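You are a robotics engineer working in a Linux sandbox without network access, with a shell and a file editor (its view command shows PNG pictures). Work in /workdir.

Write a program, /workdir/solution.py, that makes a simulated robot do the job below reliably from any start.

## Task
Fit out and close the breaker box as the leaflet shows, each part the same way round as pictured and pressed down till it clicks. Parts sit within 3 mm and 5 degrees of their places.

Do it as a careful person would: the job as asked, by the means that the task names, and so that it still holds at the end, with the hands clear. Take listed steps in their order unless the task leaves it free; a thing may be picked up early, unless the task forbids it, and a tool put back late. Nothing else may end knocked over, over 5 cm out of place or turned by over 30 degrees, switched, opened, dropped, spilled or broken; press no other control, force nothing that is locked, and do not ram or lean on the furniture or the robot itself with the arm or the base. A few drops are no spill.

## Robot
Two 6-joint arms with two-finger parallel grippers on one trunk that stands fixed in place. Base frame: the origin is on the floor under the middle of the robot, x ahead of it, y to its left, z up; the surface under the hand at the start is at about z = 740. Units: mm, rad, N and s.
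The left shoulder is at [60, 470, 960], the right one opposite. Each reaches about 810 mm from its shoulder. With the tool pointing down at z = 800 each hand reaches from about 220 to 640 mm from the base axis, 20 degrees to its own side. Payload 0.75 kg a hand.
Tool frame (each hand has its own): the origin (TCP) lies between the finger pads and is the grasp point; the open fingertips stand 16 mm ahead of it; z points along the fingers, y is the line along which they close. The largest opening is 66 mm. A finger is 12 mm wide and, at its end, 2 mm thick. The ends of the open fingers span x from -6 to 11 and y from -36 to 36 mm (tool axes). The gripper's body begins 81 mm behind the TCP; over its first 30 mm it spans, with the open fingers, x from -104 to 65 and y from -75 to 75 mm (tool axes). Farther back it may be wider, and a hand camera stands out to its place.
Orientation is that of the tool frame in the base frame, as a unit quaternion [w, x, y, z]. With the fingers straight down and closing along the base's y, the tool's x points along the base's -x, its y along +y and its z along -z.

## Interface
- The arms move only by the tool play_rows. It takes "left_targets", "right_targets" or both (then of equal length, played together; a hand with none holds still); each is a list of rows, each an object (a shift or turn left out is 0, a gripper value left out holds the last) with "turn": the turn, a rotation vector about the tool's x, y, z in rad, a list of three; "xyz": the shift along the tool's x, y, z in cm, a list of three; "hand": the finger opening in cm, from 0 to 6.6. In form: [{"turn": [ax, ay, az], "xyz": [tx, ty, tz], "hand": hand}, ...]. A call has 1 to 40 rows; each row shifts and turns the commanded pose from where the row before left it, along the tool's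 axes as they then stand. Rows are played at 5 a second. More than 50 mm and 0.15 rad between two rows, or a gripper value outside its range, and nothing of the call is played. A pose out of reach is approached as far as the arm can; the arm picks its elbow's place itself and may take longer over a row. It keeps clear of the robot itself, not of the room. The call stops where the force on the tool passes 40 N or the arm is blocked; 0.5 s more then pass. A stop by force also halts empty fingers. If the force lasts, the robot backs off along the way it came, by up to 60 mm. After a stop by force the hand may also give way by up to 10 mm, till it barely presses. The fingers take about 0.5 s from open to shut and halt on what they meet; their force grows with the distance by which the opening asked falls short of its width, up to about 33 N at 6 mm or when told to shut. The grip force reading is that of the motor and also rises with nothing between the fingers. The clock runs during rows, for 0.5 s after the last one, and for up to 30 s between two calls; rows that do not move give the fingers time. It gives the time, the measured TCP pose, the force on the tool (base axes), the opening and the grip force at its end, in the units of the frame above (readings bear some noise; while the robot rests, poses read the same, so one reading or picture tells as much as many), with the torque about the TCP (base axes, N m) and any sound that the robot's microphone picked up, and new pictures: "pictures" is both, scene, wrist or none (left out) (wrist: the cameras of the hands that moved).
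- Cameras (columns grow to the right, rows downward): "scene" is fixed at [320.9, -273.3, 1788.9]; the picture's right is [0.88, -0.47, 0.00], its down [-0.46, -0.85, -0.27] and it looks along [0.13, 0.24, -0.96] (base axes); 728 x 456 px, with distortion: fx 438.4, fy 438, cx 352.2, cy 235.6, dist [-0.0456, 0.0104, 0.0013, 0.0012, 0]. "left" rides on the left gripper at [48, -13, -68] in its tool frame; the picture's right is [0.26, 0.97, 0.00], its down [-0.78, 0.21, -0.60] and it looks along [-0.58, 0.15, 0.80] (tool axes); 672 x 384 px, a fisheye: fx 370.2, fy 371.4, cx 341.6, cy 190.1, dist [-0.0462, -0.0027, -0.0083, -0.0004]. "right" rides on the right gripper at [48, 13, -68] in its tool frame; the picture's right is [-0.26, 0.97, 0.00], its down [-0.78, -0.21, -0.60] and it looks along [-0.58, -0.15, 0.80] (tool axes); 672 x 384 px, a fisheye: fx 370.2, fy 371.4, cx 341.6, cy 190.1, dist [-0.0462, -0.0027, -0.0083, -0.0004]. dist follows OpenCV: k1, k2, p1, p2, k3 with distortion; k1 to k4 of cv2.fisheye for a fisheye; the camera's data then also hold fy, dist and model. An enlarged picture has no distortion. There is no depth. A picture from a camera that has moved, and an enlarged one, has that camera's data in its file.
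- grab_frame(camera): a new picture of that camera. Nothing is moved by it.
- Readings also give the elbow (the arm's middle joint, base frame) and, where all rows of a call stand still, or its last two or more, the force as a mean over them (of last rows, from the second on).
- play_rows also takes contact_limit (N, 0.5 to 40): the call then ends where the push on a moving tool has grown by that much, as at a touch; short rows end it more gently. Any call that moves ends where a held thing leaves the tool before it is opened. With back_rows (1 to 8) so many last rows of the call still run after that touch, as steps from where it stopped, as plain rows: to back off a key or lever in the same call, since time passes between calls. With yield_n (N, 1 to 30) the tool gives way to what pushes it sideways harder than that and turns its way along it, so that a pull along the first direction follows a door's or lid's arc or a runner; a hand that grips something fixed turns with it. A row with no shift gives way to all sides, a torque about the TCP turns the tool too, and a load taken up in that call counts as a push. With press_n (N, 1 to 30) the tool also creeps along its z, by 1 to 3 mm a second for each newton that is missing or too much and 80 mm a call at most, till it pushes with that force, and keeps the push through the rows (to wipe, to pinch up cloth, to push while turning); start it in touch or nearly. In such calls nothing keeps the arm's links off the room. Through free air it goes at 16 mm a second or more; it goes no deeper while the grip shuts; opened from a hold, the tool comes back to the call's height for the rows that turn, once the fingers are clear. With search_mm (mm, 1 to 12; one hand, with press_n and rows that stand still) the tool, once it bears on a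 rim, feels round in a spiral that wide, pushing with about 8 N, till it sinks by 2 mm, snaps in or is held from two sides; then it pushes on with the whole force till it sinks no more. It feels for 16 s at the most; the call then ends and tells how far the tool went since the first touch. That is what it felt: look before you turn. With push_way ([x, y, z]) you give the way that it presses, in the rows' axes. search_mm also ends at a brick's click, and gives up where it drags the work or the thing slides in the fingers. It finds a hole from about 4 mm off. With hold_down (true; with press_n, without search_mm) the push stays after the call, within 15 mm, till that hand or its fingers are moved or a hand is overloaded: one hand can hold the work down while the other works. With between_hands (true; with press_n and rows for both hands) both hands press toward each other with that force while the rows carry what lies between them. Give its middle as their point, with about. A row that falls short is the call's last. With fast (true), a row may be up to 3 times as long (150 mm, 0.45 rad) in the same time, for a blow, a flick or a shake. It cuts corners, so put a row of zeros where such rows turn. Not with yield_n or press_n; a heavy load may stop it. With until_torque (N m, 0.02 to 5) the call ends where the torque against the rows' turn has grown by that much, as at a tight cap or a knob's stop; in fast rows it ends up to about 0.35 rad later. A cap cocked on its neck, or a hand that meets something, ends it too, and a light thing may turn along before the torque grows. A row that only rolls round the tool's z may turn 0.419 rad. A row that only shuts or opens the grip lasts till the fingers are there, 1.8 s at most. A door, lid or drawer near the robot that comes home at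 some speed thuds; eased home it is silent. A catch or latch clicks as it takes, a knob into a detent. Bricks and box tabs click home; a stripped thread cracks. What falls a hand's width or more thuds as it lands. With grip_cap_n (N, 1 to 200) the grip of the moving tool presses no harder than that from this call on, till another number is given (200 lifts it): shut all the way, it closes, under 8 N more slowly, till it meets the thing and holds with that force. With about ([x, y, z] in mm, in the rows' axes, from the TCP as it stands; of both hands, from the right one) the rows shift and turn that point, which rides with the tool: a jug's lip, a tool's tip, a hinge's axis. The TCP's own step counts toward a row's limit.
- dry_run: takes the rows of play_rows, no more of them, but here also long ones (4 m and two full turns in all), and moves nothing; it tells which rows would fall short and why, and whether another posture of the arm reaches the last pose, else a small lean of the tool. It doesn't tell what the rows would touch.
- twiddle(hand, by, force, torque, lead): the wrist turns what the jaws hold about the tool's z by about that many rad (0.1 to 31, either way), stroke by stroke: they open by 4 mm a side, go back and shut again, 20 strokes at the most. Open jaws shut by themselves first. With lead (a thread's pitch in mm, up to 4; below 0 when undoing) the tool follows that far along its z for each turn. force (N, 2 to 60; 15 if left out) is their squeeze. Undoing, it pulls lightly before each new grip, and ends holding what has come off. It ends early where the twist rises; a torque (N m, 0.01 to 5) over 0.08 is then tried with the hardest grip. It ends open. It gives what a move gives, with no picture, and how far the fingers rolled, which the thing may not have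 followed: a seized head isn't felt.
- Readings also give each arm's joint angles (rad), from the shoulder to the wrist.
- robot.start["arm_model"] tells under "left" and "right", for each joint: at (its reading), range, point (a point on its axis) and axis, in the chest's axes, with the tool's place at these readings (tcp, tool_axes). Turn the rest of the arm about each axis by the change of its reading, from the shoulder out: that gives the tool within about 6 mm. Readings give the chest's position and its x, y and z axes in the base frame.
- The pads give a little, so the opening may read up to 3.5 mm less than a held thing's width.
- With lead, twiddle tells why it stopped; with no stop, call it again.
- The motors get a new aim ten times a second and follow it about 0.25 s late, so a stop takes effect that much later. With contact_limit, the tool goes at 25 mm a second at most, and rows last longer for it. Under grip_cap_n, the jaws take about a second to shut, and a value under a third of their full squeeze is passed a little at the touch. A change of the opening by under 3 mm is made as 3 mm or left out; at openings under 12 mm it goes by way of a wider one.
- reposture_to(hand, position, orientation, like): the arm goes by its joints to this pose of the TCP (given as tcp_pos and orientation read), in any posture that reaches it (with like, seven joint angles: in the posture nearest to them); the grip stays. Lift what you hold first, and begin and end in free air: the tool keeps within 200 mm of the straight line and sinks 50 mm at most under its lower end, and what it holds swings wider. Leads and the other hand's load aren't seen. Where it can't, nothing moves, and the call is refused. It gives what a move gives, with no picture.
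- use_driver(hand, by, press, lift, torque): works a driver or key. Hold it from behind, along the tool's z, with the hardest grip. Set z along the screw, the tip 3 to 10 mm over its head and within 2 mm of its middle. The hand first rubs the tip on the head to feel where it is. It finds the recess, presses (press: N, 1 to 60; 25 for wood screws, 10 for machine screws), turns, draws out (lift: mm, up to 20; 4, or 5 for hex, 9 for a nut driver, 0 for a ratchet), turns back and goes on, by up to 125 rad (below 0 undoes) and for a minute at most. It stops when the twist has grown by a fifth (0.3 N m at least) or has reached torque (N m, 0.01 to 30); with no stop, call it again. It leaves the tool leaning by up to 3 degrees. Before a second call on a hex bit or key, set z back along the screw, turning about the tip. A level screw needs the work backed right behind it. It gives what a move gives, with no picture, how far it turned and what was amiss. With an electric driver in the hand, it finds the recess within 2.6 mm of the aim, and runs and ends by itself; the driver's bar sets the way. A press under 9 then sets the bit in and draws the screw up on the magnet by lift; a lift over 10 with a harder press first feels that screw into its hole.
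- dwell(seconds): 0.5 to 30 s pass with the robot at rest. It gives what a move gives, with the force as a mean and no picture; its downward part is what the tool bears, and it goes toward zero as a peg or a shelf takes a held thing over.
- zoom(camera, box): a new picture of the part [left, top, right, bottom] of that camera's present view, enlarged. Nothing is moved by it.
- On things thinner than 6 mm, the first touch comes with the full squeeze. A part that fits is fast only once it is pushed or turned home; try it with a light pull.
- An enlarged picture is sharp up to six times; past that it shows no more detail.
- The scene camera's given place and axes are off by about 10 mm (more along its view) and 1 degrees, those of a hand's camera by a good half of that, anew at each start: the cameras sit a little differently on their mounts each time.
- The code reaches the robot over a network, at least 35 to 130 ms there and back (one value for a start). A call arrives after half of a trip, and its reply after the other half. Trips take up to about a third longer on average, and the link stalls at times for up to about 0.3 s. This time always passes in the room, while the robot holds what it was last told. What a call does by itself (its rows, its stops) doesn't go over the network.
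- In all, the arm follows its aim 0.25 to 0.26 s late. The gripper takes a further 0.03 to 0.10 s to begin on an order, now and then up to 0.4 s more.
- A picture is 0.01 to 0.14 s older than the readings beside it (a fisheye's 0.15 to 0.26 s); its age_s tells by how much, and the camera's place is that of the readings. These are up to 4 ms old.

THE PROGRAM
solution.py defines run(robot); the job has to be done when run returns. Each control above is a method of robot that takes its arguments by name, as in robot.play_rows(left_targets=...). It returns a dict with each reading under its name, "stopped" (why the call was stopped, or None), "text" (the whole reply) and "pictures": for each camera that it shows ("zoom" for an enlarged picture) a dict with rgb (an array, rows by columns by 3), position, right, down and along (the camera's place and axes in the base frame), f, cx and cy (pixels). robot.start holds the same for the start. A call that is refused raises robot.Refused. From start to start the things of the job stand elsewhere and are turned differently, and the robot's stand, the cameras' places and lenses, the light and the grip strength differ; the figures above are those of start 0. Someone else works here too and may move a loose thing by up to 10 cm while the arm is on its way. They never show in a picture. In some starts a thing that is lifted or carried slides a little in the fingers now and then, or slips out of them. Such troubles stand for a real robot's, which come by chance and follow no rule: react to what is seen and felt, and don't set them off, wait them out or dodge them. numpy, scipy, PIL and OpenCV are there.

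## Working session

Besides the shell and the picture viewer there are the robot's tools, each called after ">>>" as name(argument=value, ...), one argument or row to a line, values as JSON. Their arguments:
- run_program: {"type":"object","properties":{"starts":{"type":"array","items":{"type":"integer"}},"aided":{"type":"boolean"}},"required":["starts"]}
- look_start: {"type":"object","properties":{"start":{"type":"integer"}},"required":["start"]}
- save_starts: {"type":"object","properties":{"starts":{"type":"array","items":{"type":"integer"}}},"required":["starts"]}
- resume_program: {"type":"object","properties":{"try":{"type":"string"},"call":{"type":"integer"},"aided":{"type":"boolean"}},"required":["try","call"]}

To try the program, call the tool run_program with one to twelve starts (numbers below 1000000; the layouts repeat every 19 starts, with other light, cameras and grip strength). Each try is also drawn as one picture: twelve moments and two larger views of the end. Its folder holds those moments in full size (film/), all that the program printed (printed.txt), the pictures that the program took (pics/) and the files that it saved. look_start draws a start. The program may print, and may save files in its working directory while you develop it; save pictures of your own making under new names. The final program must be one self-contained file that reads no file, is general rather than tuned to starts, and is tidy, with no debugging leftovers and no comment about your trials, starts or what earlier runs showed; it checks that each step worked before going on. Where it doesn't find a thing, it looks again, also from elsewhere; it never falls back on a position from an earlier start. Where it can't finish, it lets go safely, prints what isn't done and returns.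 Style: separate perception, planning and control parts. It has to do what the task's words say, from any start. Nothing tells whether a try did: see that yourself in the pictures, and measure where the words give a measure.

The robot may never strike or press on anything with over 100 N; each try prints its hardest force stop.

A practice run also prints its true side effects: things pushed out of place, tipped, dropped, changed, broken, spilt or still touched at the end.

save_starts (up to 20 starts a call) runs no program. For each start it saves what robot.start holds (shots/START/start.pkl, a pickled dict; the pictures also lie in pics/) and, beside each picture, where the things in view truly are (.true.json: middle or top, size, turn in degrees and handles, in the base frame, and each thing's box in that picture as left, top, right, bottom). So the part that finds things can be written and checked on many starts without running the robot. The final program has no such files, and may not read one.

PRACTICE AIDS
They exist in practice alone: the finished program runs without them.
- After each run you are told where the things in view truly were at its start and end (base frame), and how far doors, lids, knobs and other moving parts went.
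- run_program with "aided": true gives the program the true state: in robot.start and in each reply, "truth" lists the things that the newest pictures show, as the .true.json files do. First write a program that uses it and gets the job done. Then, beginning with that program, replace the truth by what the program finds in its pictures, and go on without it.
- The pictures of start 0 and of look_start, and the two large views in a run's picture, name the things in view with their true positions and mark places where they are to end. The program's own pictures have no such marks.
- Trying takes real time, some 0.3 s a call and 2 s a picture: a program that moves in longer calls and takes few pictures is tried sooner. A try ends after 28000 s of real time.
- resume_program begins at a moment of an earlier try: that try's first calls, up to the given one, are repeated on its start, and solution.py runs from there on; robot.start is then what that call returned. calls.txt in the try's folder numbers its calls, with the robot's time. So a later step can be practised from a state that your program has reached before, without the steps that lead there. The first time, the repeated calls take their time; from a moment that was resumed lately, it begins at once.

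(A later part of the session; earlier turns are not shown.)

```bash
cd /workdir && cat src/i_skills.py src/j_job.py
```

```text
# ======================================================================================
# Control: handling things
# ======================================================================================

class Hands:
    """The skills of the two arms, of which one works at a time while the other rests."""

    def __init__(self, scene):
        self.scene, self.arms = scene, scene.arms

    def look(self, arm, base_doubt=1):
        arm.send([arm.aim])
        view = glance(self.scene, arm, base_doubt)
        if arm.load:
            if arm.opening < 3:
                raise Setback(f'the {arm.load.shape.name} slipped out')
            refit_held(self.scene, arm.load, view)
            if arm.load.shape is BUSBAR:
                check_way_round(self.scene, arm.load, view)
            trace('  carrying', arm.load, view)
        return view

    def travel(self, arm, goal, opening=None, lowest=30):
        up, down = Room(self.scene.relief()).route(arm, goal, arm.opening if opening is None else opening, lowest)
        if opening is not None and len(up) > 1:
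            arm.swing(up[1:])
        arm.swing((up[1:] if opening is None else []) + down[:1] + down, opening)
        with contextlib.suppress(arm.robot.Refused):
            arm.sync()
        trace('travel', arm.name, arm.miss(goal, TIP), 'reach', arm.model.solve(goal)[1])

    def rest(self, working=None):
        for arm in self.arms:
            if arm is not working and not arm.at_rest:
                self.travel(arm, arm.model.forward(arm.home), lowest=150)

    def hover(self, arm, tool, opening=None, least=0):
        """Brings the hand to a safe height over a pose, and returns that height."""
        self.rest(arm)
        height = max(least, Room(self.scene.relief()).headroom(tool, arm.opening if opening is None else opening, arm.load))
        goal = within_reach(arm, shifted(tool, height * Z), LONGEST_REACH + 4)
        shift, turn = apart(arm.tool, goal)
        if shift < 20 and turn < 12 * DEG:
            arm.glide(goal, opening=opening)
        else:
            self.travel(arm, goal, opening, 150 if arm.at_rest else 30)
        return height

    def look_round(self, arm, sights):
        """Views from the hand's camera; a sight is the fingertips' place, bearing, lean and roll, as for the left arm."""
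        self.rest(arm)
        for point, bearing, lean, roll in sights:
            tool = leaning_tool(np.multiply(point, (1, arm.side, 1)), bearing * arm.side, lean, roll * arm.side)
            arm.swing([arm.joints_for(within_reach(arm, tool, 570))])
            yield self.look(arm)

    def calibrate(self, arm):
        """Shows the board to the hand's camera from several sides."""
        sights = [((-20, 60, 190), -30, 0, 0), ((0, 20, 130), -45, 25, 60), ((0, 60, 120), -45, 20, -70),
                  ((-40, 250, 150), 0, 0, 0), ((-40, 120, 170), -20, 15, 30), ((0, 150, 150), -30, 25, -30)]
        if not any(len(arm.model.sightings) >= 4 for _ in self.look_round(arm, 2 * sights)):
            raise Setback(f"the {arm.name} hand's camera does not find the board")

    def search_for(self, shape):
        """Looks over the table with the hands' cameras for a part that the scene camera does not show."""
        sights = [((x, y, 210), 0, 0, 0) for x, y in ((80, 340), (80, 170), (60, 20), (-130, 60), (-130, 300))]
        known = len(self.scene.loose(shape))
        for arm in self.arms:
            for view in self.look_round(arm, sights):
                self.scene.discover(view)
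                trace('  search', view, *self.scene.loose(shape))
                if len(self.scene.loose(shape)) > known:
                    return

    def close_on(self, arm, tool, width):
        """Goes down to a grasp from above it and shuts the fingers."""
        arm.settle(shifted(tool, arm.miss(tool, TIP)[2] * Z), TIP, (1.5, 1.5, 5), 5)
        arm.glide(shifted(tool, 7 * Z), 5)
        arm.lower(tool, TIP, 0)
        if arm.miss(tool, TIP)[2] < 5:
            arm.settle(tool, TIP, (1.3, 1.3, 1.5), 5)
        trace('at grasp', arm.miss(tool, TIP), arm.force)
        if np.linalg.norm(arm.miss(tool, TIP)) > 4.5:
            raise Setback('the fingers were held up')
        opening, reached = arm.opening, arm.tool
        arm.grip(0)
        trace('gripped', width, arm.opening, arm.miss(tool, TIP))
        if not -3.5 < arm.opening - width < 2:
            failure = Empty if arm.opening < 1 else Setback
            arm.grip(opening)
            raise failure('the fingers did not take hold as planned')
        return reached

    def approach(self, part, transfer):
        """Goes to a lying part and looks at it from there.  Returns the hold to take it with."""
        scene, hold = self.scene, transfer.take(part.world)
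        for _ in range(4):
            if np.isinf(hold.cost):
                break
            arm, tool = hold.arm, part.world @ hold.grasp
            self.hover(arm, tool, transfer.room.opening(tool, hold.width), 30)
            view = self.look(arm)
            hands = [frame for a in self.arms for frame in a.fingers + a.links]
            if not (part.close_up and scene.relocate(part, [view, View(part.close_up, scene.camera, hands)])
                    or scene.relocate(part, [view])):
                trace('  absent', part, view)
                scene.dismiss(part)
                raise Setback(f'the {part.shape.name} is not where it was')
            part.local = part.shape.nearest(part.local, tool @ inv(hold.grasp))
            if part.shape is BUSBAR:
                check_way_round(scene, part, view)
            hold = transfer.take(part.world, hold)
            trace('  lying', part, view, hold.arm.name, hold.width, hold.cost)
            shift, turn = apart(tool, part.world @ hold.grasp)
            if hold.arm is arm and shift < 15 and turn < 25 * DEG and np.isfinite(hold.cost):
                return hold
        part.missed.append(hold.grasp)
        raise Setback(f'there is no hold on the {part.shape.name}')

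    def pick(self, part, transfer):
        """Lifts a part.  Returns the hold as it has turned out."""
        arm, grasp, width, cost = self.approach(part, transfer)
        tool = part.world @ grasp
        opening = transfer.room.opening(tool, width)
        if abs(opening - arm.opening) > 3 or apart(arm.tool, tool)[1] > 4 * DEG:
            self.hover(arm, tool, opening)
        part.missed.append(grasp)
        try:
            reached = self.close_on(arm, tool, width)
        except Empty:
            self.scene.dismiss(part)
            raise
        slack = difference(tool @ pose(TIP), reached @ pose(TIP)) * (1, 0, 1, 0, 1, 0)
        part.parent, part.local = arm.hand, pose(TIP) @ inv(nudged(grasp @ pose(TIP), slack))
        arm.load, part.close_up, part.gripped, part.missed = part, None, part.local, []
        self.lift(arm, part)
        before = part.local  # DEV
        self.look(arm)
        trace('  shift in hand', difference(inv(before) @ pose(TIP), inv(part.local) @ pose(TIP)) / np.r_[1, 1, 1, DEG, DEG, DEG])
        shift, turn = apart(grasp @ pose(TIP), inv(part.local) @ pose(TIP))
        return Hold(arm, grasp if shift < 3 and turn < 5 * DEG else inv(part.local), width, cost)

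    def lift(self, arm, part):
        """Raises what the fingers have taken; a part that proves fast in the base is left there."""
        start = arm.tool
        seats = [pose(place) for shape, place in LEAFLET if shape is part.shape
                 and np.linalg.norm(apply(self.scene.base.local, place + shape.middle) - part.middle) < 6]
        for height in (15, 30) if seats else (30,):
            arm.glide(shifted(start, height * Z), 6)
            trace('  lifted', height, arm.miss(start, TIP))
            if seats and arm.miss(start, TIP)[2] < height - (5 if part.shape.radius < 40 else 9):
                arm.glide(start, 4)
                part.parent, part.local, part.fast = self.scene.base, seats[0], True
                self.let_go(arm, part)
                raise Setback(f'the {part.shape.name} is fast in its seat')

    def let_go(self, arm, part):
        """Opens the fingers round a part and lifts them clear."""
        arm.grip(Room(self.scene.relief(part)).opening(arm.tool, arm.opening + 1))
        if part.parent is arm.hand:
            part.attach(None)
        arm.load = None
        try:
            self.withdraw(arm)
        except Stopped:  # The robot may take the parting for a slip.
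            self.withdraw(arm)

    def withdraw(self, arm):
        height = Room(self.scene.relief()).headroom(arm.tool, arm.opening, arm.load)
        arm.glide(within_reach(arm, shifted(arm.tool, height * Z), LONGEST_REACH + 4), 8)

    def give_up(self, arm):
        """Lowers any load onto what is beneath it, lets go and takes the hand clear."""
        if arm.load:
            drop = Room(self.scene.relief()).gap_below(arm.tool, arm.opening, arm.load)
            with contextlib.suppress(Stopped):
                arm.glide(shifted(arm.tool, -max(drop, 0) * Z), 4)
            arm.load.attach(None)
        arm.load = None
        arm.grip(arm.opening + 12)
        self.withdraw(arm)

    def put_away(self, arm):
        """Puts down what a hand still holds, opens it and takes it clear."""
        part = arm.load
        if part and arm.opening < 3:
            self.scene.parts.remove(part)
            part = arm.load = None
        arm.relax()
        if not part:
            arm.grip(max(arm.opening + 4, 14))
        self.withdraw(arm)
        if part:
            self.look(arm)
            hold = Hold(arm, inv(part.local), arm.opening + 1, 0)
            self.set_down(arm, Room(self.scene.relief()).nearest_place(part, hold))

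    def line_up(self, arm, place, offset, within):
        """Holds the load at an offset from a place (a frame), as seen by the hand's camera."""
        for _ in range(3):
            goal = shifted(place.world, offset) @ inv(arm.load.local)
            arm.settle(goal, arm.load.local[:3, 3], np.maximum(within, (2, 2, 3)), 4)
            self.look(arm)
            before, goal = goal, shifted(place.world, offset) @ inv(arm.load.local)
            shift, turn = apart(before, goal)
            if shift < 3 or turn > 60 * DEG:
                break
        if turn > 60 * DEG or not np.isfinite(posture_costs(arm, place.world @ inv(arm.load.local), 0.3)):
            raise Setback(f'the {arm.load.shape.name} has turned in the fingers')
        arm.settle(goal, arm.load.local[:3, 3], within, 8)
        trace('lined up', arm.miss(goal, arm.load.local[:3, 3]))

    def set_down(self, arm, place):
        part = arm.load
        height = self.hover(arm, place @ inv(part.local))
        self.line_up(arm, Frame(place), height * Z, (0.6, 0.6, 3) if part.shape is BUSBAR else (2, 2, 4))
        goal, point = place @ inv(part.local), apply(part.local, part.shape.middle)
        if part.shape is BUSBAR:
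            arm.work_in(goal, point)
        else:
            arm.lower(goal, point, 1.5)
        arm.relax()
        self.let_go(arm, part)
        part.local = shifted(place, (part.middle - apply(place, part.shape.middle)) * (1, 1, 0))

    def seems_seated(self, arm, seat):
        self.look(arm)
        middle = pose(arm.load.shape.middle)
        error = difference(seat.world @ middle, arm.load.world @ middle)
        trace('  seated?', error / np.r_[1, 1, 1, DEG, DEG, DEG])
        return (abs(error) < (1.3, 1.8, 3, 6 * DEG, 4 * DEG, 4 * DEG)).all()

    def insert(self, arm, seat):
        """Presses the load into its seat (a frame in the base) and lets go.  Returns False, still holding it, if it cannot."""
        part, shape, clicks, pops = arm.load, arm.load.shape, arm.clicks, len(arm.pops)
        lead = np.array(LEAD_INS.get(shape, MODULE_LEAD_IN))
        aside = lead * (1, 1, 0)
        height = self.hover(arm, shifted(seat.world, aside) @ inv(part.local))
        if height > lead[2] + 10 and aside.any() or height > lead[2] + 20:
            self.line_up(arm, seat, aside + height * Z, (1.5, 1.5, 5))
        biases = PLATE_BIASES if shape is PLATE else ROW_BIASES if aside.any() else BIASES
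        # Nothing guides the first plate down: it is lowered a little off its neighbour and then slid up to it.
        gap = -2 * Y * (shape is PLATE and all(p.shape is not PLATE for p in self.scene.fitted()))
        for bias in np.roll(biases, -part.tries, 0):
            part.tries += 1
            arm.glide(shifted(seat.world, lead + 3 * Z) @ inv(part.local), 8)
            self.line_up(arm, seat, lead[2] * Z + 0.25 * aside + bias + gap / 2, (0.8, 0.8, 2.5))
            goal, point = shifted(seat.world, bias) @ inv(part.local), part.local[:3, 3]
            if went_in := arm.work_in(shifted(goal, gap), point):
                if gap.any() and arm.clicks == clicks:
                    arm.slide(goal, point)
                arm.press(goal, point, FIRST_PUSHES.get(shape, 30) + 4 * min(part.refusals, 2), clicks)
            refused = arm.clicks == clicks and len(arm.pops) == pops
            part.refusals += went_in and refused
            stubborn = part.refusals > 2 and shape is not PLATE
            if not refused or went_in and (shape is COVER or stubborn and self.seems_seated(arm, seat)):
                part.parent, part.local = seat.parent, seat.local
                self.let_go(arm, part)
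                return True
            arm.relax()
            arm.glide(shifted(arm.tool, (lead[2] + 3 - arm.miss(goal, point)[2]) * Z), 5)
            self.scene.find_base()
            self.look(arm, 2)
            if went_in and shape is ENTRY or shape is PLATE:  # A plate may have rolled in the fingers unseen.
                break
        return False

    def press_home(self, part, spot):
        """Presses on a spot of a seated part with the fingertips, where they can get at it."""
        arm, tool, _, cost = plan_touch(self.scene, apply(part.world, spot))
        if np.isfinite(cost):
            height, clicks = self.hover(arm, tool, 0), arm.clicks
            self.look(arm)
            arm.settle(shifted(tool, height * Z), TIP, (1, 1, 4), 6)
            arm.lower(tool, TIP, 7)
            arm.press(tool, TIP, 33, clicks)
            self.withdraw(arm)

    def nudge(self, transfer):
        """Pushes a part a little way with the fingertips, to where it is easier to take."""
        arm, tool, stroke = plan_nudge(self.scene, transfer)
        height = self.hover(arm, tool, 0)
        self.look(arm)
        arm.settle(shifted(tool, height * Z), TIP, (2, 2, 5), 4)
        arm.glide(shifted(tool, 7 * Z), 5)
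        arm.lower(tool, TIP, 0)
        arm.glide(shifted(tool, stroke), 3)
        arm.glide(shifted(tool, stroke - 8 * unit(stroke)), 4)
        self.withdraw(arm)

    def drag_base(self, station):
        """Takes the base by its front and slides it to a station; the front is raised over the nest's rim."""
        scene, base = self.scene, self.scene.base
        handle = next((p for p in scene.parts if p.shape is COVER and p.parent is base), base)
        arm, grasp, width, cost = plan_base_hold(scene, handle, station)
        if np.isinf(cost):
            raise Setback('there is no hold on the base')
        self.hover(arm, handle.world @ grasp, width + 14, 40)
        self.look(arm)
        self.close_on(arm, handle.world @ grasp, width)
        grasp = inv(base.local) @ handle.world @ grasp
        grasp = shifted(grasp, arm.miss(base.local @ grasp, TIP) * (0, 1, 1))
        outward = base.local[0, 3] - station[0, 3]
        goal = shifted(station, -X if 1.5 < outward < 10 else 1.5 * X)
        way = [tipped(base.local, 7), tipped(goal, 7)] if outward > 10 else [tipped(goal, 5 if outward < -10 else 2)]
        try:
            arm.haul(np.array(way + [goal]) @ grasp)
        finally:
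            base.local = shifted(station, arm.miss(station @ grasp, TIP) * X)
        arm.relax()
        arm.grip(width + 12)
        arm.glide(within_reach(arm, shifted(arm.tool, 60 * Z)), 8)
        view = self.look(arm, 3)
        trace('  dragged', base, view)


# ======================================================================================
# The job
# ======================================================================================

class Job:
    """Works through the leaflet, and picks up the thread again after a setback."""

    ATTEMPTS = 10

    def __init__(self, robot):
        self.robot, self.scene = robot, Scene(robot)
        self.hands = Hands(self.scene)
        self.open_lines = dict.fromkeys(LEAFLET)  # each with the station at which it is to be done
        self.handled, self.tried = set(), set()
        self.troubles = (Setback, robot.Refused, ValueError, IndexError, cv2.error)  # the last three: a useless picture

    def prepare(self):
        scene, arms = self.scene, [Arm(self.robot, name) for name in ('left', 'right')]
        for arm in arms:
            arm.stand_aside()
        if not any(scene.find_board() > 0.2 for _ in range(3)):
            raise Setback('the board is not to be seen')
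        for arm in arms:
            arm.anchor(scene.robot_pose)
        scene.arms += arms
        scene.survey()
        for arm in arms:
            self.persist(self.hands.calibrate, arm)
        self.open_lines = plan_stations(scene)

    def carry(self, transfer, hold=None):
        """Takes a part, by way of other places if need be, till a hand holds it fit for a goal."""
        part = transfer.part
        self.handled.add(part)
        if not hold and (np.isinf(transfer.cost) or len(part.missed) > 2):
            part.missed = []
            self.hands.nudge(transfer)
            raise Setback(f'the {part.shape.name} had to be pushed free')
        for _ in range(6):
            hold = hold or self.hands.pick(part, transfer)
            place, final = transfer.put(hold)
            trace('put', final, place[:3, 3], place[2, :3])
            if final:
                return hold.arm, place
            self.hands.set_down(hold.arm, place)
            hold = None
        raise Setback(f'the {part.shape.name} cannot be turned the right way')

    def move_base(self, station):
        scene = self.scene
        for _ in range(3):
            scene.find_base()
            shift, turn = apart(scene.base.local, station)
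            if shift < 2.5 and turn < 0.9 * DEG if station is STATIONS[0] else shift < 9 and turn < 4 * DEG:
                return
            for _ in scene.loose():
                if not (transfer := plan_clearing(scene, station, self.open_lines)):
                    break
                self.hands.set_down(*self.carry(transfer))
            self.hands.drag_base(station)
        raise Setback('the base does not go where it should')

    def get_ready(self, line):
        """Checks what lies where and brings the base within reach.  Returns the transfer for the line."""
        scene, shape = self.scene, line[0]
        if scene.strays(scene.overview()) or not scene.loose(shape):
            self.take_stock()
        if not scene.loose(shape) or scene.missing(shape) and shape in self.tried:
            self.hands.search_for(shape)
        if not scene.loose(shape):
            raise Setback(f'no {shape.name} is to be seen')
        self.move_base(self.open_lines[line])
        transfer = plan_fitting(scene, line, scene.base.local)
        if np.isinf(transfer.cost) and (station := plan_other_station(scene, line)) is not None:
            self.open_lines[line] = station
            self.move_base(station)
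            transfer = plan_fitting(scene, line, scene.base.local)
        return transfer

    def fit(self, transfer, place):
        part, shape, hold = transfer.part, transfer.shape, None
        self.tried.add(shape)
        if abs(part.local[2, 2]) < 0.7 and not part.refusals:
            part.local = min(part.local @ shape.twins, key=lambda placed: transfer.take(placed).cost)
        for _ in range(2):
            arm, goal = self.carry(transfer, hold)
            refusals = part.refusals
            if self.hands.insert(arm, Frame(shape.nearest(pose(place), goal), self.scene.base)):
                return
            if shape is not ENTRY or part.refusals == refusals:
                break
            # A cable entry looks the same upside down, and only the missing click gives that away.
            part.local = part.gripped = part.local @ shape.twins[1]
            hold = Hold(arm, inv(part.local), arm.opening + 1, 0)
        part.missed.append(inv(part.local))
        raise Setback(f'the {shape.name} does not go home')

    def secure(self, part):
        """Presses on a part, and on any that has popped out, till all have clicked."""
        arms, fitted = self.scene.arms, self.scene.fitted()
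        pops = [at for arm in arms for at in arm.pops]
        suspects = [part] + sorted(fitted if pops else [], key=lambda p: np.linalg.norm(pops - p.middle, axis=1).min())[:4]
        touches = [(p, spot) for p in suspects + [part] * bool(pops) for spot in PRESS_SPOTS.get(p.shape, MODULE_SPOTS)]
        while sum(arm.clicks for arm in arms) < len(fitted):
            if touches:
                self.hands.press_home(*touches.pop(0))
            elif part.fast:
                arms[0].clicks += 1
            else:
                part.attach(None)
                part.local = min(part.local @ part.shape.twins, key=lambda placed: placed[2, 2])
                self.handled.add(part)
                raise Setback(f'the {part.shape.name} does not click')
        for arm in arms:
            arm.pops = []

    def do_line(self, line):
        place = line[1]
        while not self.scene.part_in(place):
            self.fit(self.get_ready(line), place)
        self.secure(self.scene.part_in(place))

    def free_hands(self):
        for arm in self.scene.arms:
            for _ in range(2):
                with contextlib.suppress(*self.troubles):
                    if not arm.at_rest:
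                        self.hands.put_away(arm)
                    break
            else:
                trace('SETBACK giving up the load')
                self.hands.give_up(arm)

    def take_stock(self):
        self.free_hands()
        self.hands.rest()
        self.scene.find_base()
        self.scene.survey(self.handled)
        self.handled = set()

    def persist(self, step, *arguments):
        for attempt in range(self.ATTEMPTS):
            try:
                if attempt:
                    self.take_stock()
                return step(*arguments)
            except self.troubles as setback:
                print('Setback:', setback)
                trace('SETBACK', setback, '' if isinstance(setback, Setback) else 'CRASH ' + traceback.format_exc())
        raise Setback('too many setbacks')

    def work(self):
        for line in list(self.open_lines):
            trace('=====', self, line[0].name)
            self.persist(self.do_line, line)
            del self.open_lines[line]

    def finish(self):
        """Puts the base back into its nest, sees that the cover has stayed on, and takes the hands clear."""
        self.move_base(STATIONS[0])
        if not self.open_lines and (cover := self.scene.part_in(dict(LEAFLET)[COVER])):
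            self.secure(cover)
        self.hands.rest()

    def tidy_up(self):
        """Ends the job, done or not.  Returns whether the base is in its nest and the hands are clear."""
        trace('=====', self, 'nest')
        try:
            if self.open_lines:
                self.persist(self.free_hands)
            self.persist(self.finish)
            return True
        except Setback:
            with contextlib.suppress(*self.troubles):
                self.free_hands()
                self.hands.rest()
            return False


def run(robot):
    cv2.setNumThreads(1)
    job = Job(robot)
    try:
        job.prepare()
        job.work()
    except job.troubles as setback:
        print(f'Giving up: {setback}.')
    tidy = not job.scene.arms or job.tidy_up()
    undone = [f'fitting the {shape.name}' for shape, place in LEAFLET
              if (shape, place) in job.open_lines or not job.scene.part_in(place)] + ['tidying up'] * (not tidy)
    print('Not done: ' + ', '.join(undone) if undone else 'The breaker box is fitted out and closed.')
```

```bash
cd /workdir && cat src/g_plan.py
```

```text
# ======================================================================================
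# Planning
# ======================================================================================

LONGEST_REACH = 586  # from shoulder to wrist


def tool_at(point, closing, approach):
    """The tool's pose with its tip at a point."""
    return pose(point, np.stack([np.cross(closing, approach), closing, approach], -1)) @ pose(-TIP)


def leaning_tool(point, bearing, lean, roll):
    """The tool pointing down and by lean toward the bearing, rolled about itself (all in degrees)."""
    turn = rot(Z * bearing * DEG) @ rot(-Y * lean * DEG) @ rot(-Z * roll * DEG)
    return tool_at(point, turn[:, 1], -turn[:, 2])


def finger_cloud():
    levels = (16.5, 14, 11, 7, 3, -2, -8, -15, -23, -32, -42, -52, -64)
    sections = {-77: (-21, 22, 6, 30), -51: (-26, 28, 6, 30), -20: (-15, 19, 4, 21), 16.5: (-2.3, 7.7, 0.1, 2)}
    points = []
    for z in levels:
        x0, x1, y0, y1 = (np.interp(z, list(sections), column) for column in zip(*sections.values()))
        points += itertools.product(np.linspace(x0, x1, 3 if z > 0 else 5), (y0, y1), [z])
    return np.vstack([np.array(points) * (1, side, 1) for side in (-1, 1)])


FINGER_CLOUD = finger_cloud()
BODY_CLOUD = np.vstack([np.r_[s.vertices, scatter_points(s, 1 / 400)[0]] for s in gripper_solids()])


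def finger_points(tools, openings):
    x, y, z = apply_all(tools, FINGER_CLOUD)
    outward = np.float32(np.sign(FINGER_CLOUD[:, 1]) * np.reshape(openings, (-1, 1)) / 2)
    return [c + outward * np.float32(tools[:, i, 1:2]) for i, c in enumerate((x, y, z))]


class Grasps(NamedTuple):
    """Tool poses in a part's frame, and the width and the cost of each."""
    tools: np.ndarray
    widths: np.ndarray
    costs: np.ndarray
    caution: float = 1

    @property
    def tips(self):
        return self.tools[:, :3] @ np.r_[TIP, 1]


@functools.cache
def grasps_of(shape):
    """The grasps that pinch two opposite faces."""
    pad = np.array([(x, 0, z) for x in (-1, 2.7, 6.4) for z in np.arange(5, 16.5)])
    rows = []
    for axis, (low, high) in shape.grips:
        closing, u, v = np.roll(np.eye(3), -axis, 0)
        middle, half = (low + high) / 2, (high - low) / 2
        for a, b, angle, way in itertools.product((0, -1, 1), (0, -1, 1), np.arange(0, 360, 10) * DEG, (1, -1)):
            offset, approach = a * u + b * v, np.cos(angle) * u + np.sin(angle) * v
            if offset @ approach > 0.6:
                continue
            tool = tool_at(middle + offset * np.maximum(half / 2, half - 8), way * closing, approach)
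            touching = apply(tool, pad)[(abs(apply(tool, pad) - middle) < half).all(1)]
            if len(touching) > 0.2 * len(pad):
                lever = np.linalg.norm(np.cross(touching.mean(0) - shape.middle, closing))
                rows.append((tool, 2 * half[axis], 2 * (1 - len(touching) / len(pad)) ** 2 + 0.015 * lever))
    tools, widths, costs = map(np.array, zip(*rows))
    free = ~(within_solids(finger_points(tools, widths + 1.5), shape.solids, 0.5)
             | within_solids(finger_points(tools, widths + 10), shape.solids, 0.5)
             | within_solids(apply_all(tools, BODY_CLOUD), shape.solids, 7))
    for margin in (2.5, 4.5):
        costs += 1.5 * within_solids(finger_points(tools, widths + 10), shape.solids, margin)
    return Grasps(tools[free], widths[free], costs[free])


def posture_costs(arm, tools, caution=1, strain=1):
    """How awkward each pose is for the arm; infinite where it cannot get there and rise from there."""
    q, reach = arm.model.solve(tools)
    raised, raised_reach = arm.model.solve(shifted(tools, 35 * Z))
    low, high = arm.chain.limits.T + caution * np.outer((1, -1), [0.12, 0.03, 0.12, 0.12, 0.12, 0.15])
    good = ((q > low) & (q < high) & (raised > low) & (raised < high) & (abs(raised - q) < 0.55 - 0.2 * caution)).all(-1)
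    good &= (reach > 230) & (np.maximum(reach, raised_reach) < LONGEST_REACH + 8 * (1 - caution))
    good &= (q[..., 4] > 0.12 + 0.13 * caution) & (abs(q[..., 3]) < 2.5 - 0.3 * caution)
    cost = (strain * (np.maximum(reach - 530, 0) / 40) ** 2 + 4 * np.maximum(0.5 - q[..., 4], 0)
            + 1.0 * (1 + tools[..., 2, 2]) + 0.03 * q[..., 5] ** 2)
    return np.where(good, cost, np.inf)


class Room:
    """Tells how much room the hand has among the things on the table."""

    MARGINS = ((0.8, 0.7, np.inf), (3, 2, 1.5), (6, 3, 0.4))  # sideways, downward, cost if not kept

    def __init__(self, relief):
        self.relief = relief
        self.layers = [relief.widened(by).ravel() for by in (0.8, 3, 6, 10, 16)]

    def costs(self, tools, openings):
        x, y, z = finger_points(tools, openings)
        bx, by, bz = apply_all(tools, BODY_CLOUD)
        fingers, body, cost = Relief.cells(x, y), Relief.cells(bx, by), 0
        for i, (sideways, downward, penalty) in enumerate(self.MARGINS):
            tight = ((z - self.layers[i][fingers] < downward).sum(1)
                     + 2 * (bz - self.layers[i + 2][body] < 4 + 2 * sideways).sum(1))
            cost = cost + np.where(tight > 0, penalty * np.minimum(0.5 + tight / 12, 1.6), 0)
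        return cost

    def opening(self, tool, width):
        """The widest opening, within reason, that is no tighter a fit than the narrowest."""
        options = np.minimum(width + np.array([16, 11, 6]), 66)
        return options[np.argmin(self.costs(np.array([tool] * 3), options) + (0, 0.5, 1.2))]

    def grasp_costs(self, arms, grasps, places, strain=1):
        """Costs, by place, arm and grasp, of holding a part that lies in each of the places."""
        result = np.full((len(places), len(arms), len(grasps.tools)), np.inf, np.float32)
        strain = np.broadcast_to(strain, len(grasps.tools))
        for row, place in zip(result, places):
            up = place[2, :3] @ grasps.tools[:, :3, :3]
            some = np.flatnonzero((up[:, 2] < -0.3) & (abs(up[:, 1]) < 0.6))
            tools = place @ grasps.tools[some]
            cost = np.array([posture_costs(arm, tools, grasps.caution, strain[some]) for arm in arms])
            cost += grasps.costs[some] / 2 + 4 * up[some, 1] ** 2
            reached = np.isfinite(cost).any(0)
            row[:, some[reached]] = cost[:, reached] + self.costs(tools[reached], grasps.widths[some[reached]] + 6)
        return result

    def fitting_costs(self, arms, grasps, places):
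        """The same for pressing it home, which goes best from over its middle; a stretched arm leans a tall part over."""
        lever, strain = abs(np.cross(grasps.tips, grasps.tools[:, :3, 1])[:, 2]), 1 + (grasps.tips[:, 2] / 40) ** 4
        costs = 1.5 * self.grasp_costs(arms, grasps, places, strain) + 0.06 * lever + 0.003 * lever ** 2
        for row, place in zip(costs, places):
            some = np.isfinite(row).any(0)
            row[:, some] += 0.15 * self.straddle(place @ grasps.tools[some], grasps.widths[some])
        return costs

    def straddle(self, tools, widths):
        """How far the shut fingers reach down alongside a neighbour, on whose edge they may catch."""
        x, y, z = finger_points(tools, widths - 6)
        return np.maximum(self.relief.heights.ravel()[Relief.cells(x, y)] - z, 0).max(1)

    def releasing_costs(self, hold, places):
        """The places, each raised by the little that the fingers need to let go there, and their costs."""
        drops = np.array([0, 3, 6, 10])
        costs = np.array([self.grasp_costs([hold.arm], hold.grasps, shifted(places, drop * Z)).ravel() + 3 * drop
                          for drop in drops])
        return shifted(places, drops[costs.argmin(0), None] * Z), costs.min(0)

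    def parking_places(self, shape):
        """Poses in which a part can be put down on the free, flat parts of the board."""
        space = cv2.distanceTransform(np.uint8(abs(self.relief.heights) < 0.5), cv2.DIST_L2, 5) * Relief.CELL
        places, rating, result = Relief.places(), np.minimum(space, 50) + 0.01 * space, []
        while len(result) < 16 and rating.max() > 16:
            spot = places.reshape(-1, 2)[rating.argmax()]
            rating[np.linalg.norm(places - spot, axis=-1) < 55] = 0
            result.append(pose([*spot, 0], shape.parks) @ pose(-shape.middle))
        result = np.concatenate(result)
        x, y, z = apply_all(result, shape.skin)
        result = shifted(result, -z.min(1)[:, None] * Z)[space.ravel()[Relief.cells(x, y)].min(1) > 7]
        rails = (abs(places - BUSBAR_RAILS[:2]) < (9, 56)).all(-1)
        if shape is BUSBAR and (self.relief.heights[rails] < 9).all():
            result = np.concatenate([result, pose(BUSBAR_RAILS, YAWS[::6]) @ pose(-X)])
        return result

    def nearest_place(self, part, hold):
        """A place to put a held part down in."""
        places, costs = self.releasing_costs(hold, np.concatenate(self.parking_places(part.shape) @ part.shape.swaps[:, None]))
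        if np.isinf(costs.min(initial=np.inf)):
            raise Setback(f'there is no place for the {part.shape.name}')
        return places[np.argmin(costs + np.linalg.norm(places[:, :3, 3] - part.middle, axis=1) / 100)]

    def gap_below(self, tool, opening, load):
        x, y, z = apply(tool, hand_cloud(opening, load)).T
        return (z - self.layers[2][Relief.cells(x, y)]).min()

    def headroom(self, tool, opening, load):
        """How far above a pose the hand and its load are well clear of everything."""
        return max(-self.gap_below(tool, opening, load), 0) + 12

    def route(self, arm, goal, opening, lowest):
        """Joint waypoints from where the arm is to the goal: straight up, across, straight down."""
        points, best = hand_cloud(opening, arm.load), (-np.inf, None)
        for height in range(lowest, 240, 20):
            up, down = (rise(arm, tool, height - apply(tool, points)[:, 2].min()) for tool in (arm.tool, goal))
            across = np.linspace(up[-1], down[-1], 40)
            x, y, z = apply_all(np.array([arm.model.forward(q) for q in across]), points)
            best = max(best, ((z - self.layers[4][Relief.cells(x, y)]).min(), (up, down[::-1])), key=lambda r: r[0])
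            if best[0] > 18:
                break
        if best[0] < 0:
            raise Setback('there is no free way for the arm')
        return best[1]


def hand_cloud(opening, load):
    fingers = FINGER_CLOUD + np.sign(FINGER_CLOUD) * Y * opening / 2
    return np.vstack([fingers, BODY_CLOUD] + ([apply(load.local, load.shape.skin)] if load else []))


def within_reach(arm, tool, reach=LONGEST_REACH):
    """The pose drawn in level toward the shoulder as far as need be."""
    wrist = apply(tool, -arm.chain.hand * Z) - arm.model.shoulder[:3, 3]
    out = wrist * (1, 1, 0)
    return shifted(tool, -unit(out) * max(np.linalg.norm(out) - np.sqrt(reach ** 2 - wrist[2] ** 2), 0))


def rise(arm, tool, height):
    """Joint angles along the way up from a pose."""
    heights = np.linspace(0, max(height, 0), int(np.ceil(max(height, 0) / 15)) + 1)
    return [arm.joints_for(within_reach(arm, shifted(tool, h * Z), LONGEST_REACH + 4)) for h in heights]


class Hold(NamedTuple):
    """An arm's grasp on a part."""
    arm: 'Arm'
    grasp: np.ndarray
    width: float
    cost: float

    @property
    def grasps(self):
        return Grasps(self.grasp[None], np.array([self.width]), np.zeros(1), 0.5)


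def cheapest_hold(arms, grasps, costs):
    arm, grasp = np.unravel_index(costs.argmin(), costs.shape)
    return Hold(arms[arm], grasps.tools[grasp], grasps.widths[grasp], costs.min())


class Transfer:
    """The cheapest ways to bring a part to one of some goals.

    Where no single hold does it well, the part is put down on the way, to be taken by another
    grasp or by the other hand.
    """

    DETOUR = 3

    def __init__(self, room, arms, part, goals, pressed):
        self.room, self.arms, self.part, self.shape, self.goals = room, arms, part, part.shape, goals
        self.grasps, self.goal_costs = grasps_of(part.shape), room.fitting_costs if pressed else room.grasp_costs
        self.direct = self.goal_costs(arms, self.grasps, goals).min(0, initial=np.inf)

    def detours(self):
        """The places on the way, the cost of going on from each, and that of going on from each hold."""
        places = self.room.parking_places(self.shape)
        costs, holding = self.room.grasp_costs(self.arms, self.grasps, places), np.float32(self.direct)
        tools = self.grasps.tools
        alike = KDTree(tools.reshape(-1, 16)).query((self.shape.swaps[:, None] @ tools).reshape(-1, len(tools), 16))[1]
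        for _ in range(6):
            onward = (costs + holding).min((1, 2)) + self.DETOUR
            holding = np.minimum(holding, (costs + onward[:, None, None]).min(0, initial=np.inf))[:, alike].min(1)
        return (places @ self.shape.swaps[:, None]).reshape(-1, 4, 4), np.tile(onward, len(alike)), holding

    @property
    def cost(self):
        return self.take(self.part.world).cost

    def needs_both_hands(self):
        taking = self.room.grasp_costs(self.arms, self.grasps, self.part.world[None])[0]
        return np.isfinite(self.direct).any() and np.isinf(taking.min(1) + self.direct.min(1)).all()

    def take(self, placed, like=None):
        """The best hold on the part as it lies; one that resembles the given hold is preferred."""
        costs = self.room.grasp_costs(self.arms, self.grasps, placed[None])[0]
        if like:
            costs[self.arms.index(like.arm)] -= 1.5 * np.exp(-((self.grasps.tools - like.grasp)[:, :3, :3] ** 2).sum((1, 2)))
        for grasp in self.part.missed:
            costs += 3 * np.exp(-((self.grasps.tools - grasp)[:, :3, :3] ** 2).sum((1, 2)) / 2)
        hold = cheapest_hold(self.arms, self.grasps, costs + self.direct)
        if hold.cost > costs.min() + self.direct.min() + self.DETOUR:
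            hold = cheapest_hold(self.arms, self.grasps, costs + self.detours[2])
        return hold

    def put(self, hold):
        """Where the part goes next from a hold, and whether that is a goal."""
        direct = self.goal_costs([hold.arm], hold.grasps, self.goals).ravel()
        if direct.min() > self.direct.min() + self.DETOUR:
            places, costs = self.room.releasing_costs(hold, self.detours[0])
            costs += np.minimum(self.detours[1], 1000)
            if costs.min(initial=np.inf) < direct.min():
                return places[costs.argmin()], False
        if np.isinf(direct.min()):
            raise Setback(f'there is no place for the {self.shape.name}')
        return self.goals[direct.argmin()], True


def tipped(base, rise):
    """The base's pose with its front raised."""
    return base @ pose(78 * X, rot(Y * rise / 156)) @ pose(-78 * X)


def drawn_out(distance):
    """The base's pose when it is drawn toward the robot: it rides on the nest's rim, then on the busbar's rails too."""
    x = NEST[0, 3] - distance
    slope = 0 if distance < 4 else min(4 / max(x + 102, 1), 4 / 81.5)
    return pose([x, 0, 4 - slope * (x + 24) if slope else 0], rot(Y * slope))


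def on_rails(station):
    return station[0, 3] + BASE.low[0] < BUSBAR_RAILS[0]


STATIONS = [drawn_out(distance) for distance in (0, 40, 70, 110, 145)]  # at none can a cable entry catch on the rails


def plan_stations(scene):
    """For each line of the leaflet, where the base is to stand so that an arm reaches that place well."""
    costs = np.zeros((len(LEAFLET), len(STATIONS)))
    for column, station in enumerate(STATIONS):
        relief = Relief([Part(BASE, station)], scene.fixtures)
        for row, (shape, place) in enumerate(LEAFLET):
            goal = station @ pose(place)
            ways = Room(relief).fitting_costs(scene.arms, grasps_of(shape)._replace(caution=1.3), goal[None])
            best = np.sort(ways, axis=None)[:6]
            costs[row, column] = max(best[0], np.minimum(best, 12).mean())
            relief = Relief([Part(shape, goal)], relief.heights)
    trace('station costs', *costs.T.clip(0, 99).round().astype(int))
    costs = np.maximum(np.minimum(costs, 50) - 2, 0) ** 2 + (0, 0.05, 0.1, 1.5, 8)
    change = np.array([[6 * (a is not b) + 12 * (on_rails(a) != on_rails(b)) for a in STATIONS] for b in STATIONS])
    ways = [(cost, []) for cost in change[0]]
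    for row in costs:
        ways = [min((total + change[old, new] + row[new], way + [new]) for old, (total, way) in enumerate(ways))
                for new in range(len(STATIONS))]
    way = min((total + back, way) for back, (total, way) in zip(change[0], ways))[1]
    return {line: STATIONS[i] for line, i in zip(LEAFLET, way)}


def transfer_to_seat(scene, part, place, station):
    """How a part would get to its place in the base, were that at a station."""
    here, scene.base.local = scene.base.local, station
    room, scene.base.local = Room(scene.relief(part)), here
    return Transfer(room, scene.arms, part, station @ pose(place) @ part.shape.swaps, True)


def plan_fitting(scene, line, station):
    """The transfer of the part that lies best for a line of the leaflet; one that lies in the base goes first."""
    transfers = [transfer_to_seat(scene, part, line[1], station) for part in scene.loose(line[0])]
    return min(transfers, key=lambda t: min(t.cost, 99) - 100 * swept_by_base(station, t.part.middle[:2], 8))


def plan_other_station(scene, line):
    """A station next to where the base is at which a line can be done, or None."""
    nearest = sorted(STATIONS, key=lambda station: apart(station, scene.base.local)[0])[1:3]
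    return next((station for station in nearest if np.isfinite(plan_fitting(scene, line, station).cost)), None)


def plan_clearing(scene, station, stations):
    """A transfer that has to be made before the base goes to a station, or None.

    A part is moved if it lies in the base's way, or if it has to change hands and the base would leave no room for that.
    """
    for (shape, place), its_station in stations.items():
        for part in scene.loose(shape):
            in_the_way = swept_by_base(station, apply(part.world, shape.skin)[:, :2], 4).any()
            if in_the_way or its_station is station and on_rails(station):
                later = transfer_to_seat(scene, part, place, station)
                if in_the_way or later.needs_both_hands():
                    places, onward, _ = later.detours
                    free = ~swept_by_base(scene.base.local, np.stack(apply_all(places, shape.skin)[:2], -1), 10).any(1)
                    places, onward = places[free], onward[free]
                    for slack in (2, 6, 15) + (np.inf,) * bool(in_the_way):
                        good = places[onward <= onward.min(initial=np.inf) + slack]
                        transfer = Transfer(Room(scene.relief(part)), scene.arms, part, good, False)
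                        if np.isfinite(transfer.cost) or np.isinf(slack):
                            return transfer
    return None


def plan_base_hold(scene, handle, station):
    """A hold on the base, or on the cover on it, that serves both here and at the station."""
    grasps, costs = grasps_of(handle.shape), 0
    for base in (scene.base.local, station):
        carry = base @ inv(scene.base.local)
        fitted = [Part(p.shape, carry @ p.world) for p in scene.parts if scene.base in p.chain() and p is not handle]
        room = Room(Relief(fitted, scene.relief(scene.base).heights))
        costs = costs + room.grasp_costs(scene.arms, grasps, carry @ handle.world[None])[0]
    return cheapest_hold(scene.arms, grasps, costs + 0.05 * abs(grasps.tips[:, 1]))


@functools.cache
def touches():
    """The shut fingers, ending just over the origin at all leans."""
    tools = np.array([leaning_tool(7 * Z, bearing, lean, roll) for bearing in range(-90, 91, 15)
                      for lean in range(0, 61, 10) for roll in (-90, 0, 90)])
    return Grasps(tools, np.full(len(tools), -6), 4 * (1 + tools[:, 2, 2]))


def plan_touch(scene, point):
    """An arm and a pose in which its shut fingers end just over a point."""
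    hold = cheapest_hold(scene.arms, touches(), Room(scene.relief()).grasp_costs(scene.arms, touches(), pose(point)[None])[0])
    return hold._replace(grasp=shifted(hold.grasp, point))


def pushes_on(part):
    """Level pushes on a lying part: where each begins, its stroke, and the pose in which it leaves the part."""
    points = (apply(part.world, part.shape.skin) - part.middle) * (1, 1, 0)
    for (way, side, _), share, length in itertools.product(YAWS.transpose(0, 2, 1), (0.12, 0.5, 0.88), (18, 40)):
        lever = np.interp(share, (0, 1), ((points @ side).min(), (points @ side).max()))
        start = contact = lever * side + (points @ way + 10 * np.maximum(abs(points @ side - lever) - 6, 0)).min() * way
        turn = np.eye(3)
        for _ in range(4):
            turn = rot(np.cross(contact, way * length / 4) / (0.3 * part.shape.radius ** 2 + start @ start)) @ turn
            contact = turn @ start
        start = start + part.middle
        yield start, way * length, pose(start + way * length, turn) @ pose(-start) @ part.world


def plan_nudge(scene, transfer):
    """A push that leaves a part easier to take: the arm, the shut fingers' pose at its start, and its stroke."""
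    part, room, best = transfer.part, transfer.room, (np.inf, None)
    starts, strokes, outcomes = map(np.array, zip(*pushes_on(part)))
    outcomes, around = lay_down(part.shape, outcomes, room.relief.heights)[0], Room(scene.relief())
    middles = outcomes[:, :3] @ np.r_[part.shape.middle, 1]
    costs = np.minimum([transfer.take(outcome).cost for outcome in outcomes], 60)
    costs += 0.3 * np.maximum(middles[:, 2] - part.middle[2] - 2, 0) ** 2
    costs += 0.3 * np.maximum(abs(middles[:, :2]) - (130, 380), 0).sum(1)
    costs += 0.03 * np.min([np.linalg.norm(middles - arm.model.shoulder[:3, 3], axis=1) for arm in scene.arms], axis=0)
    for i, run_up in itertools.product(np.argsort(costs)[:24], (8, 16, 24, 32, 44)):
        way = np.linspace(starts[i] - run_up * unit(strokes[i]), starts[i] + strokes[i] - (run_up - 7) * unit(strokes[i]), 3)
        way[:, 2] = max(room.layers[2][Relief.cells(*way.T[:2])].max(), apply(part.world, part.shape.corners)[:, 2].min() + 2,
                        part.middle[2] - 10)
        total = around.grasp_costs(scene.arms, touches(), pose(way[:1]))[0] + costs[i] + 0.4 * run_up
        if total.min() < best[0]:
            hold = cheapest_hold(scene.arms, touches(), total + room.grasp_costs(scene.arms, touches(), pose(way[1:])).max(0))
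            if hold.cost < best[0] and way[0, 2] < part.middle[2] + 2:
                best = (hold.cost, (hold.arm, shifted(hold.grasp, way[0]), way[-1] - way[0]))
                trace('  nudge?', hold.cost, costs[i], way[0], way[-1] - way[0], hold.grasp[:3, 2])
                plan_nudge.outcome = outcomes[i]  # DEV
    if best[1] is None:
        raise Setback(f'there is no getting at the {part.shape.name}')
    return best[1]


def swept_by_base(station, points, margin):
    """Which of the points (x, y) the base covers at a station."""
    return (abs(points - station[:2, 3]) < BASE.high[:2] + margin).all(-1)
```

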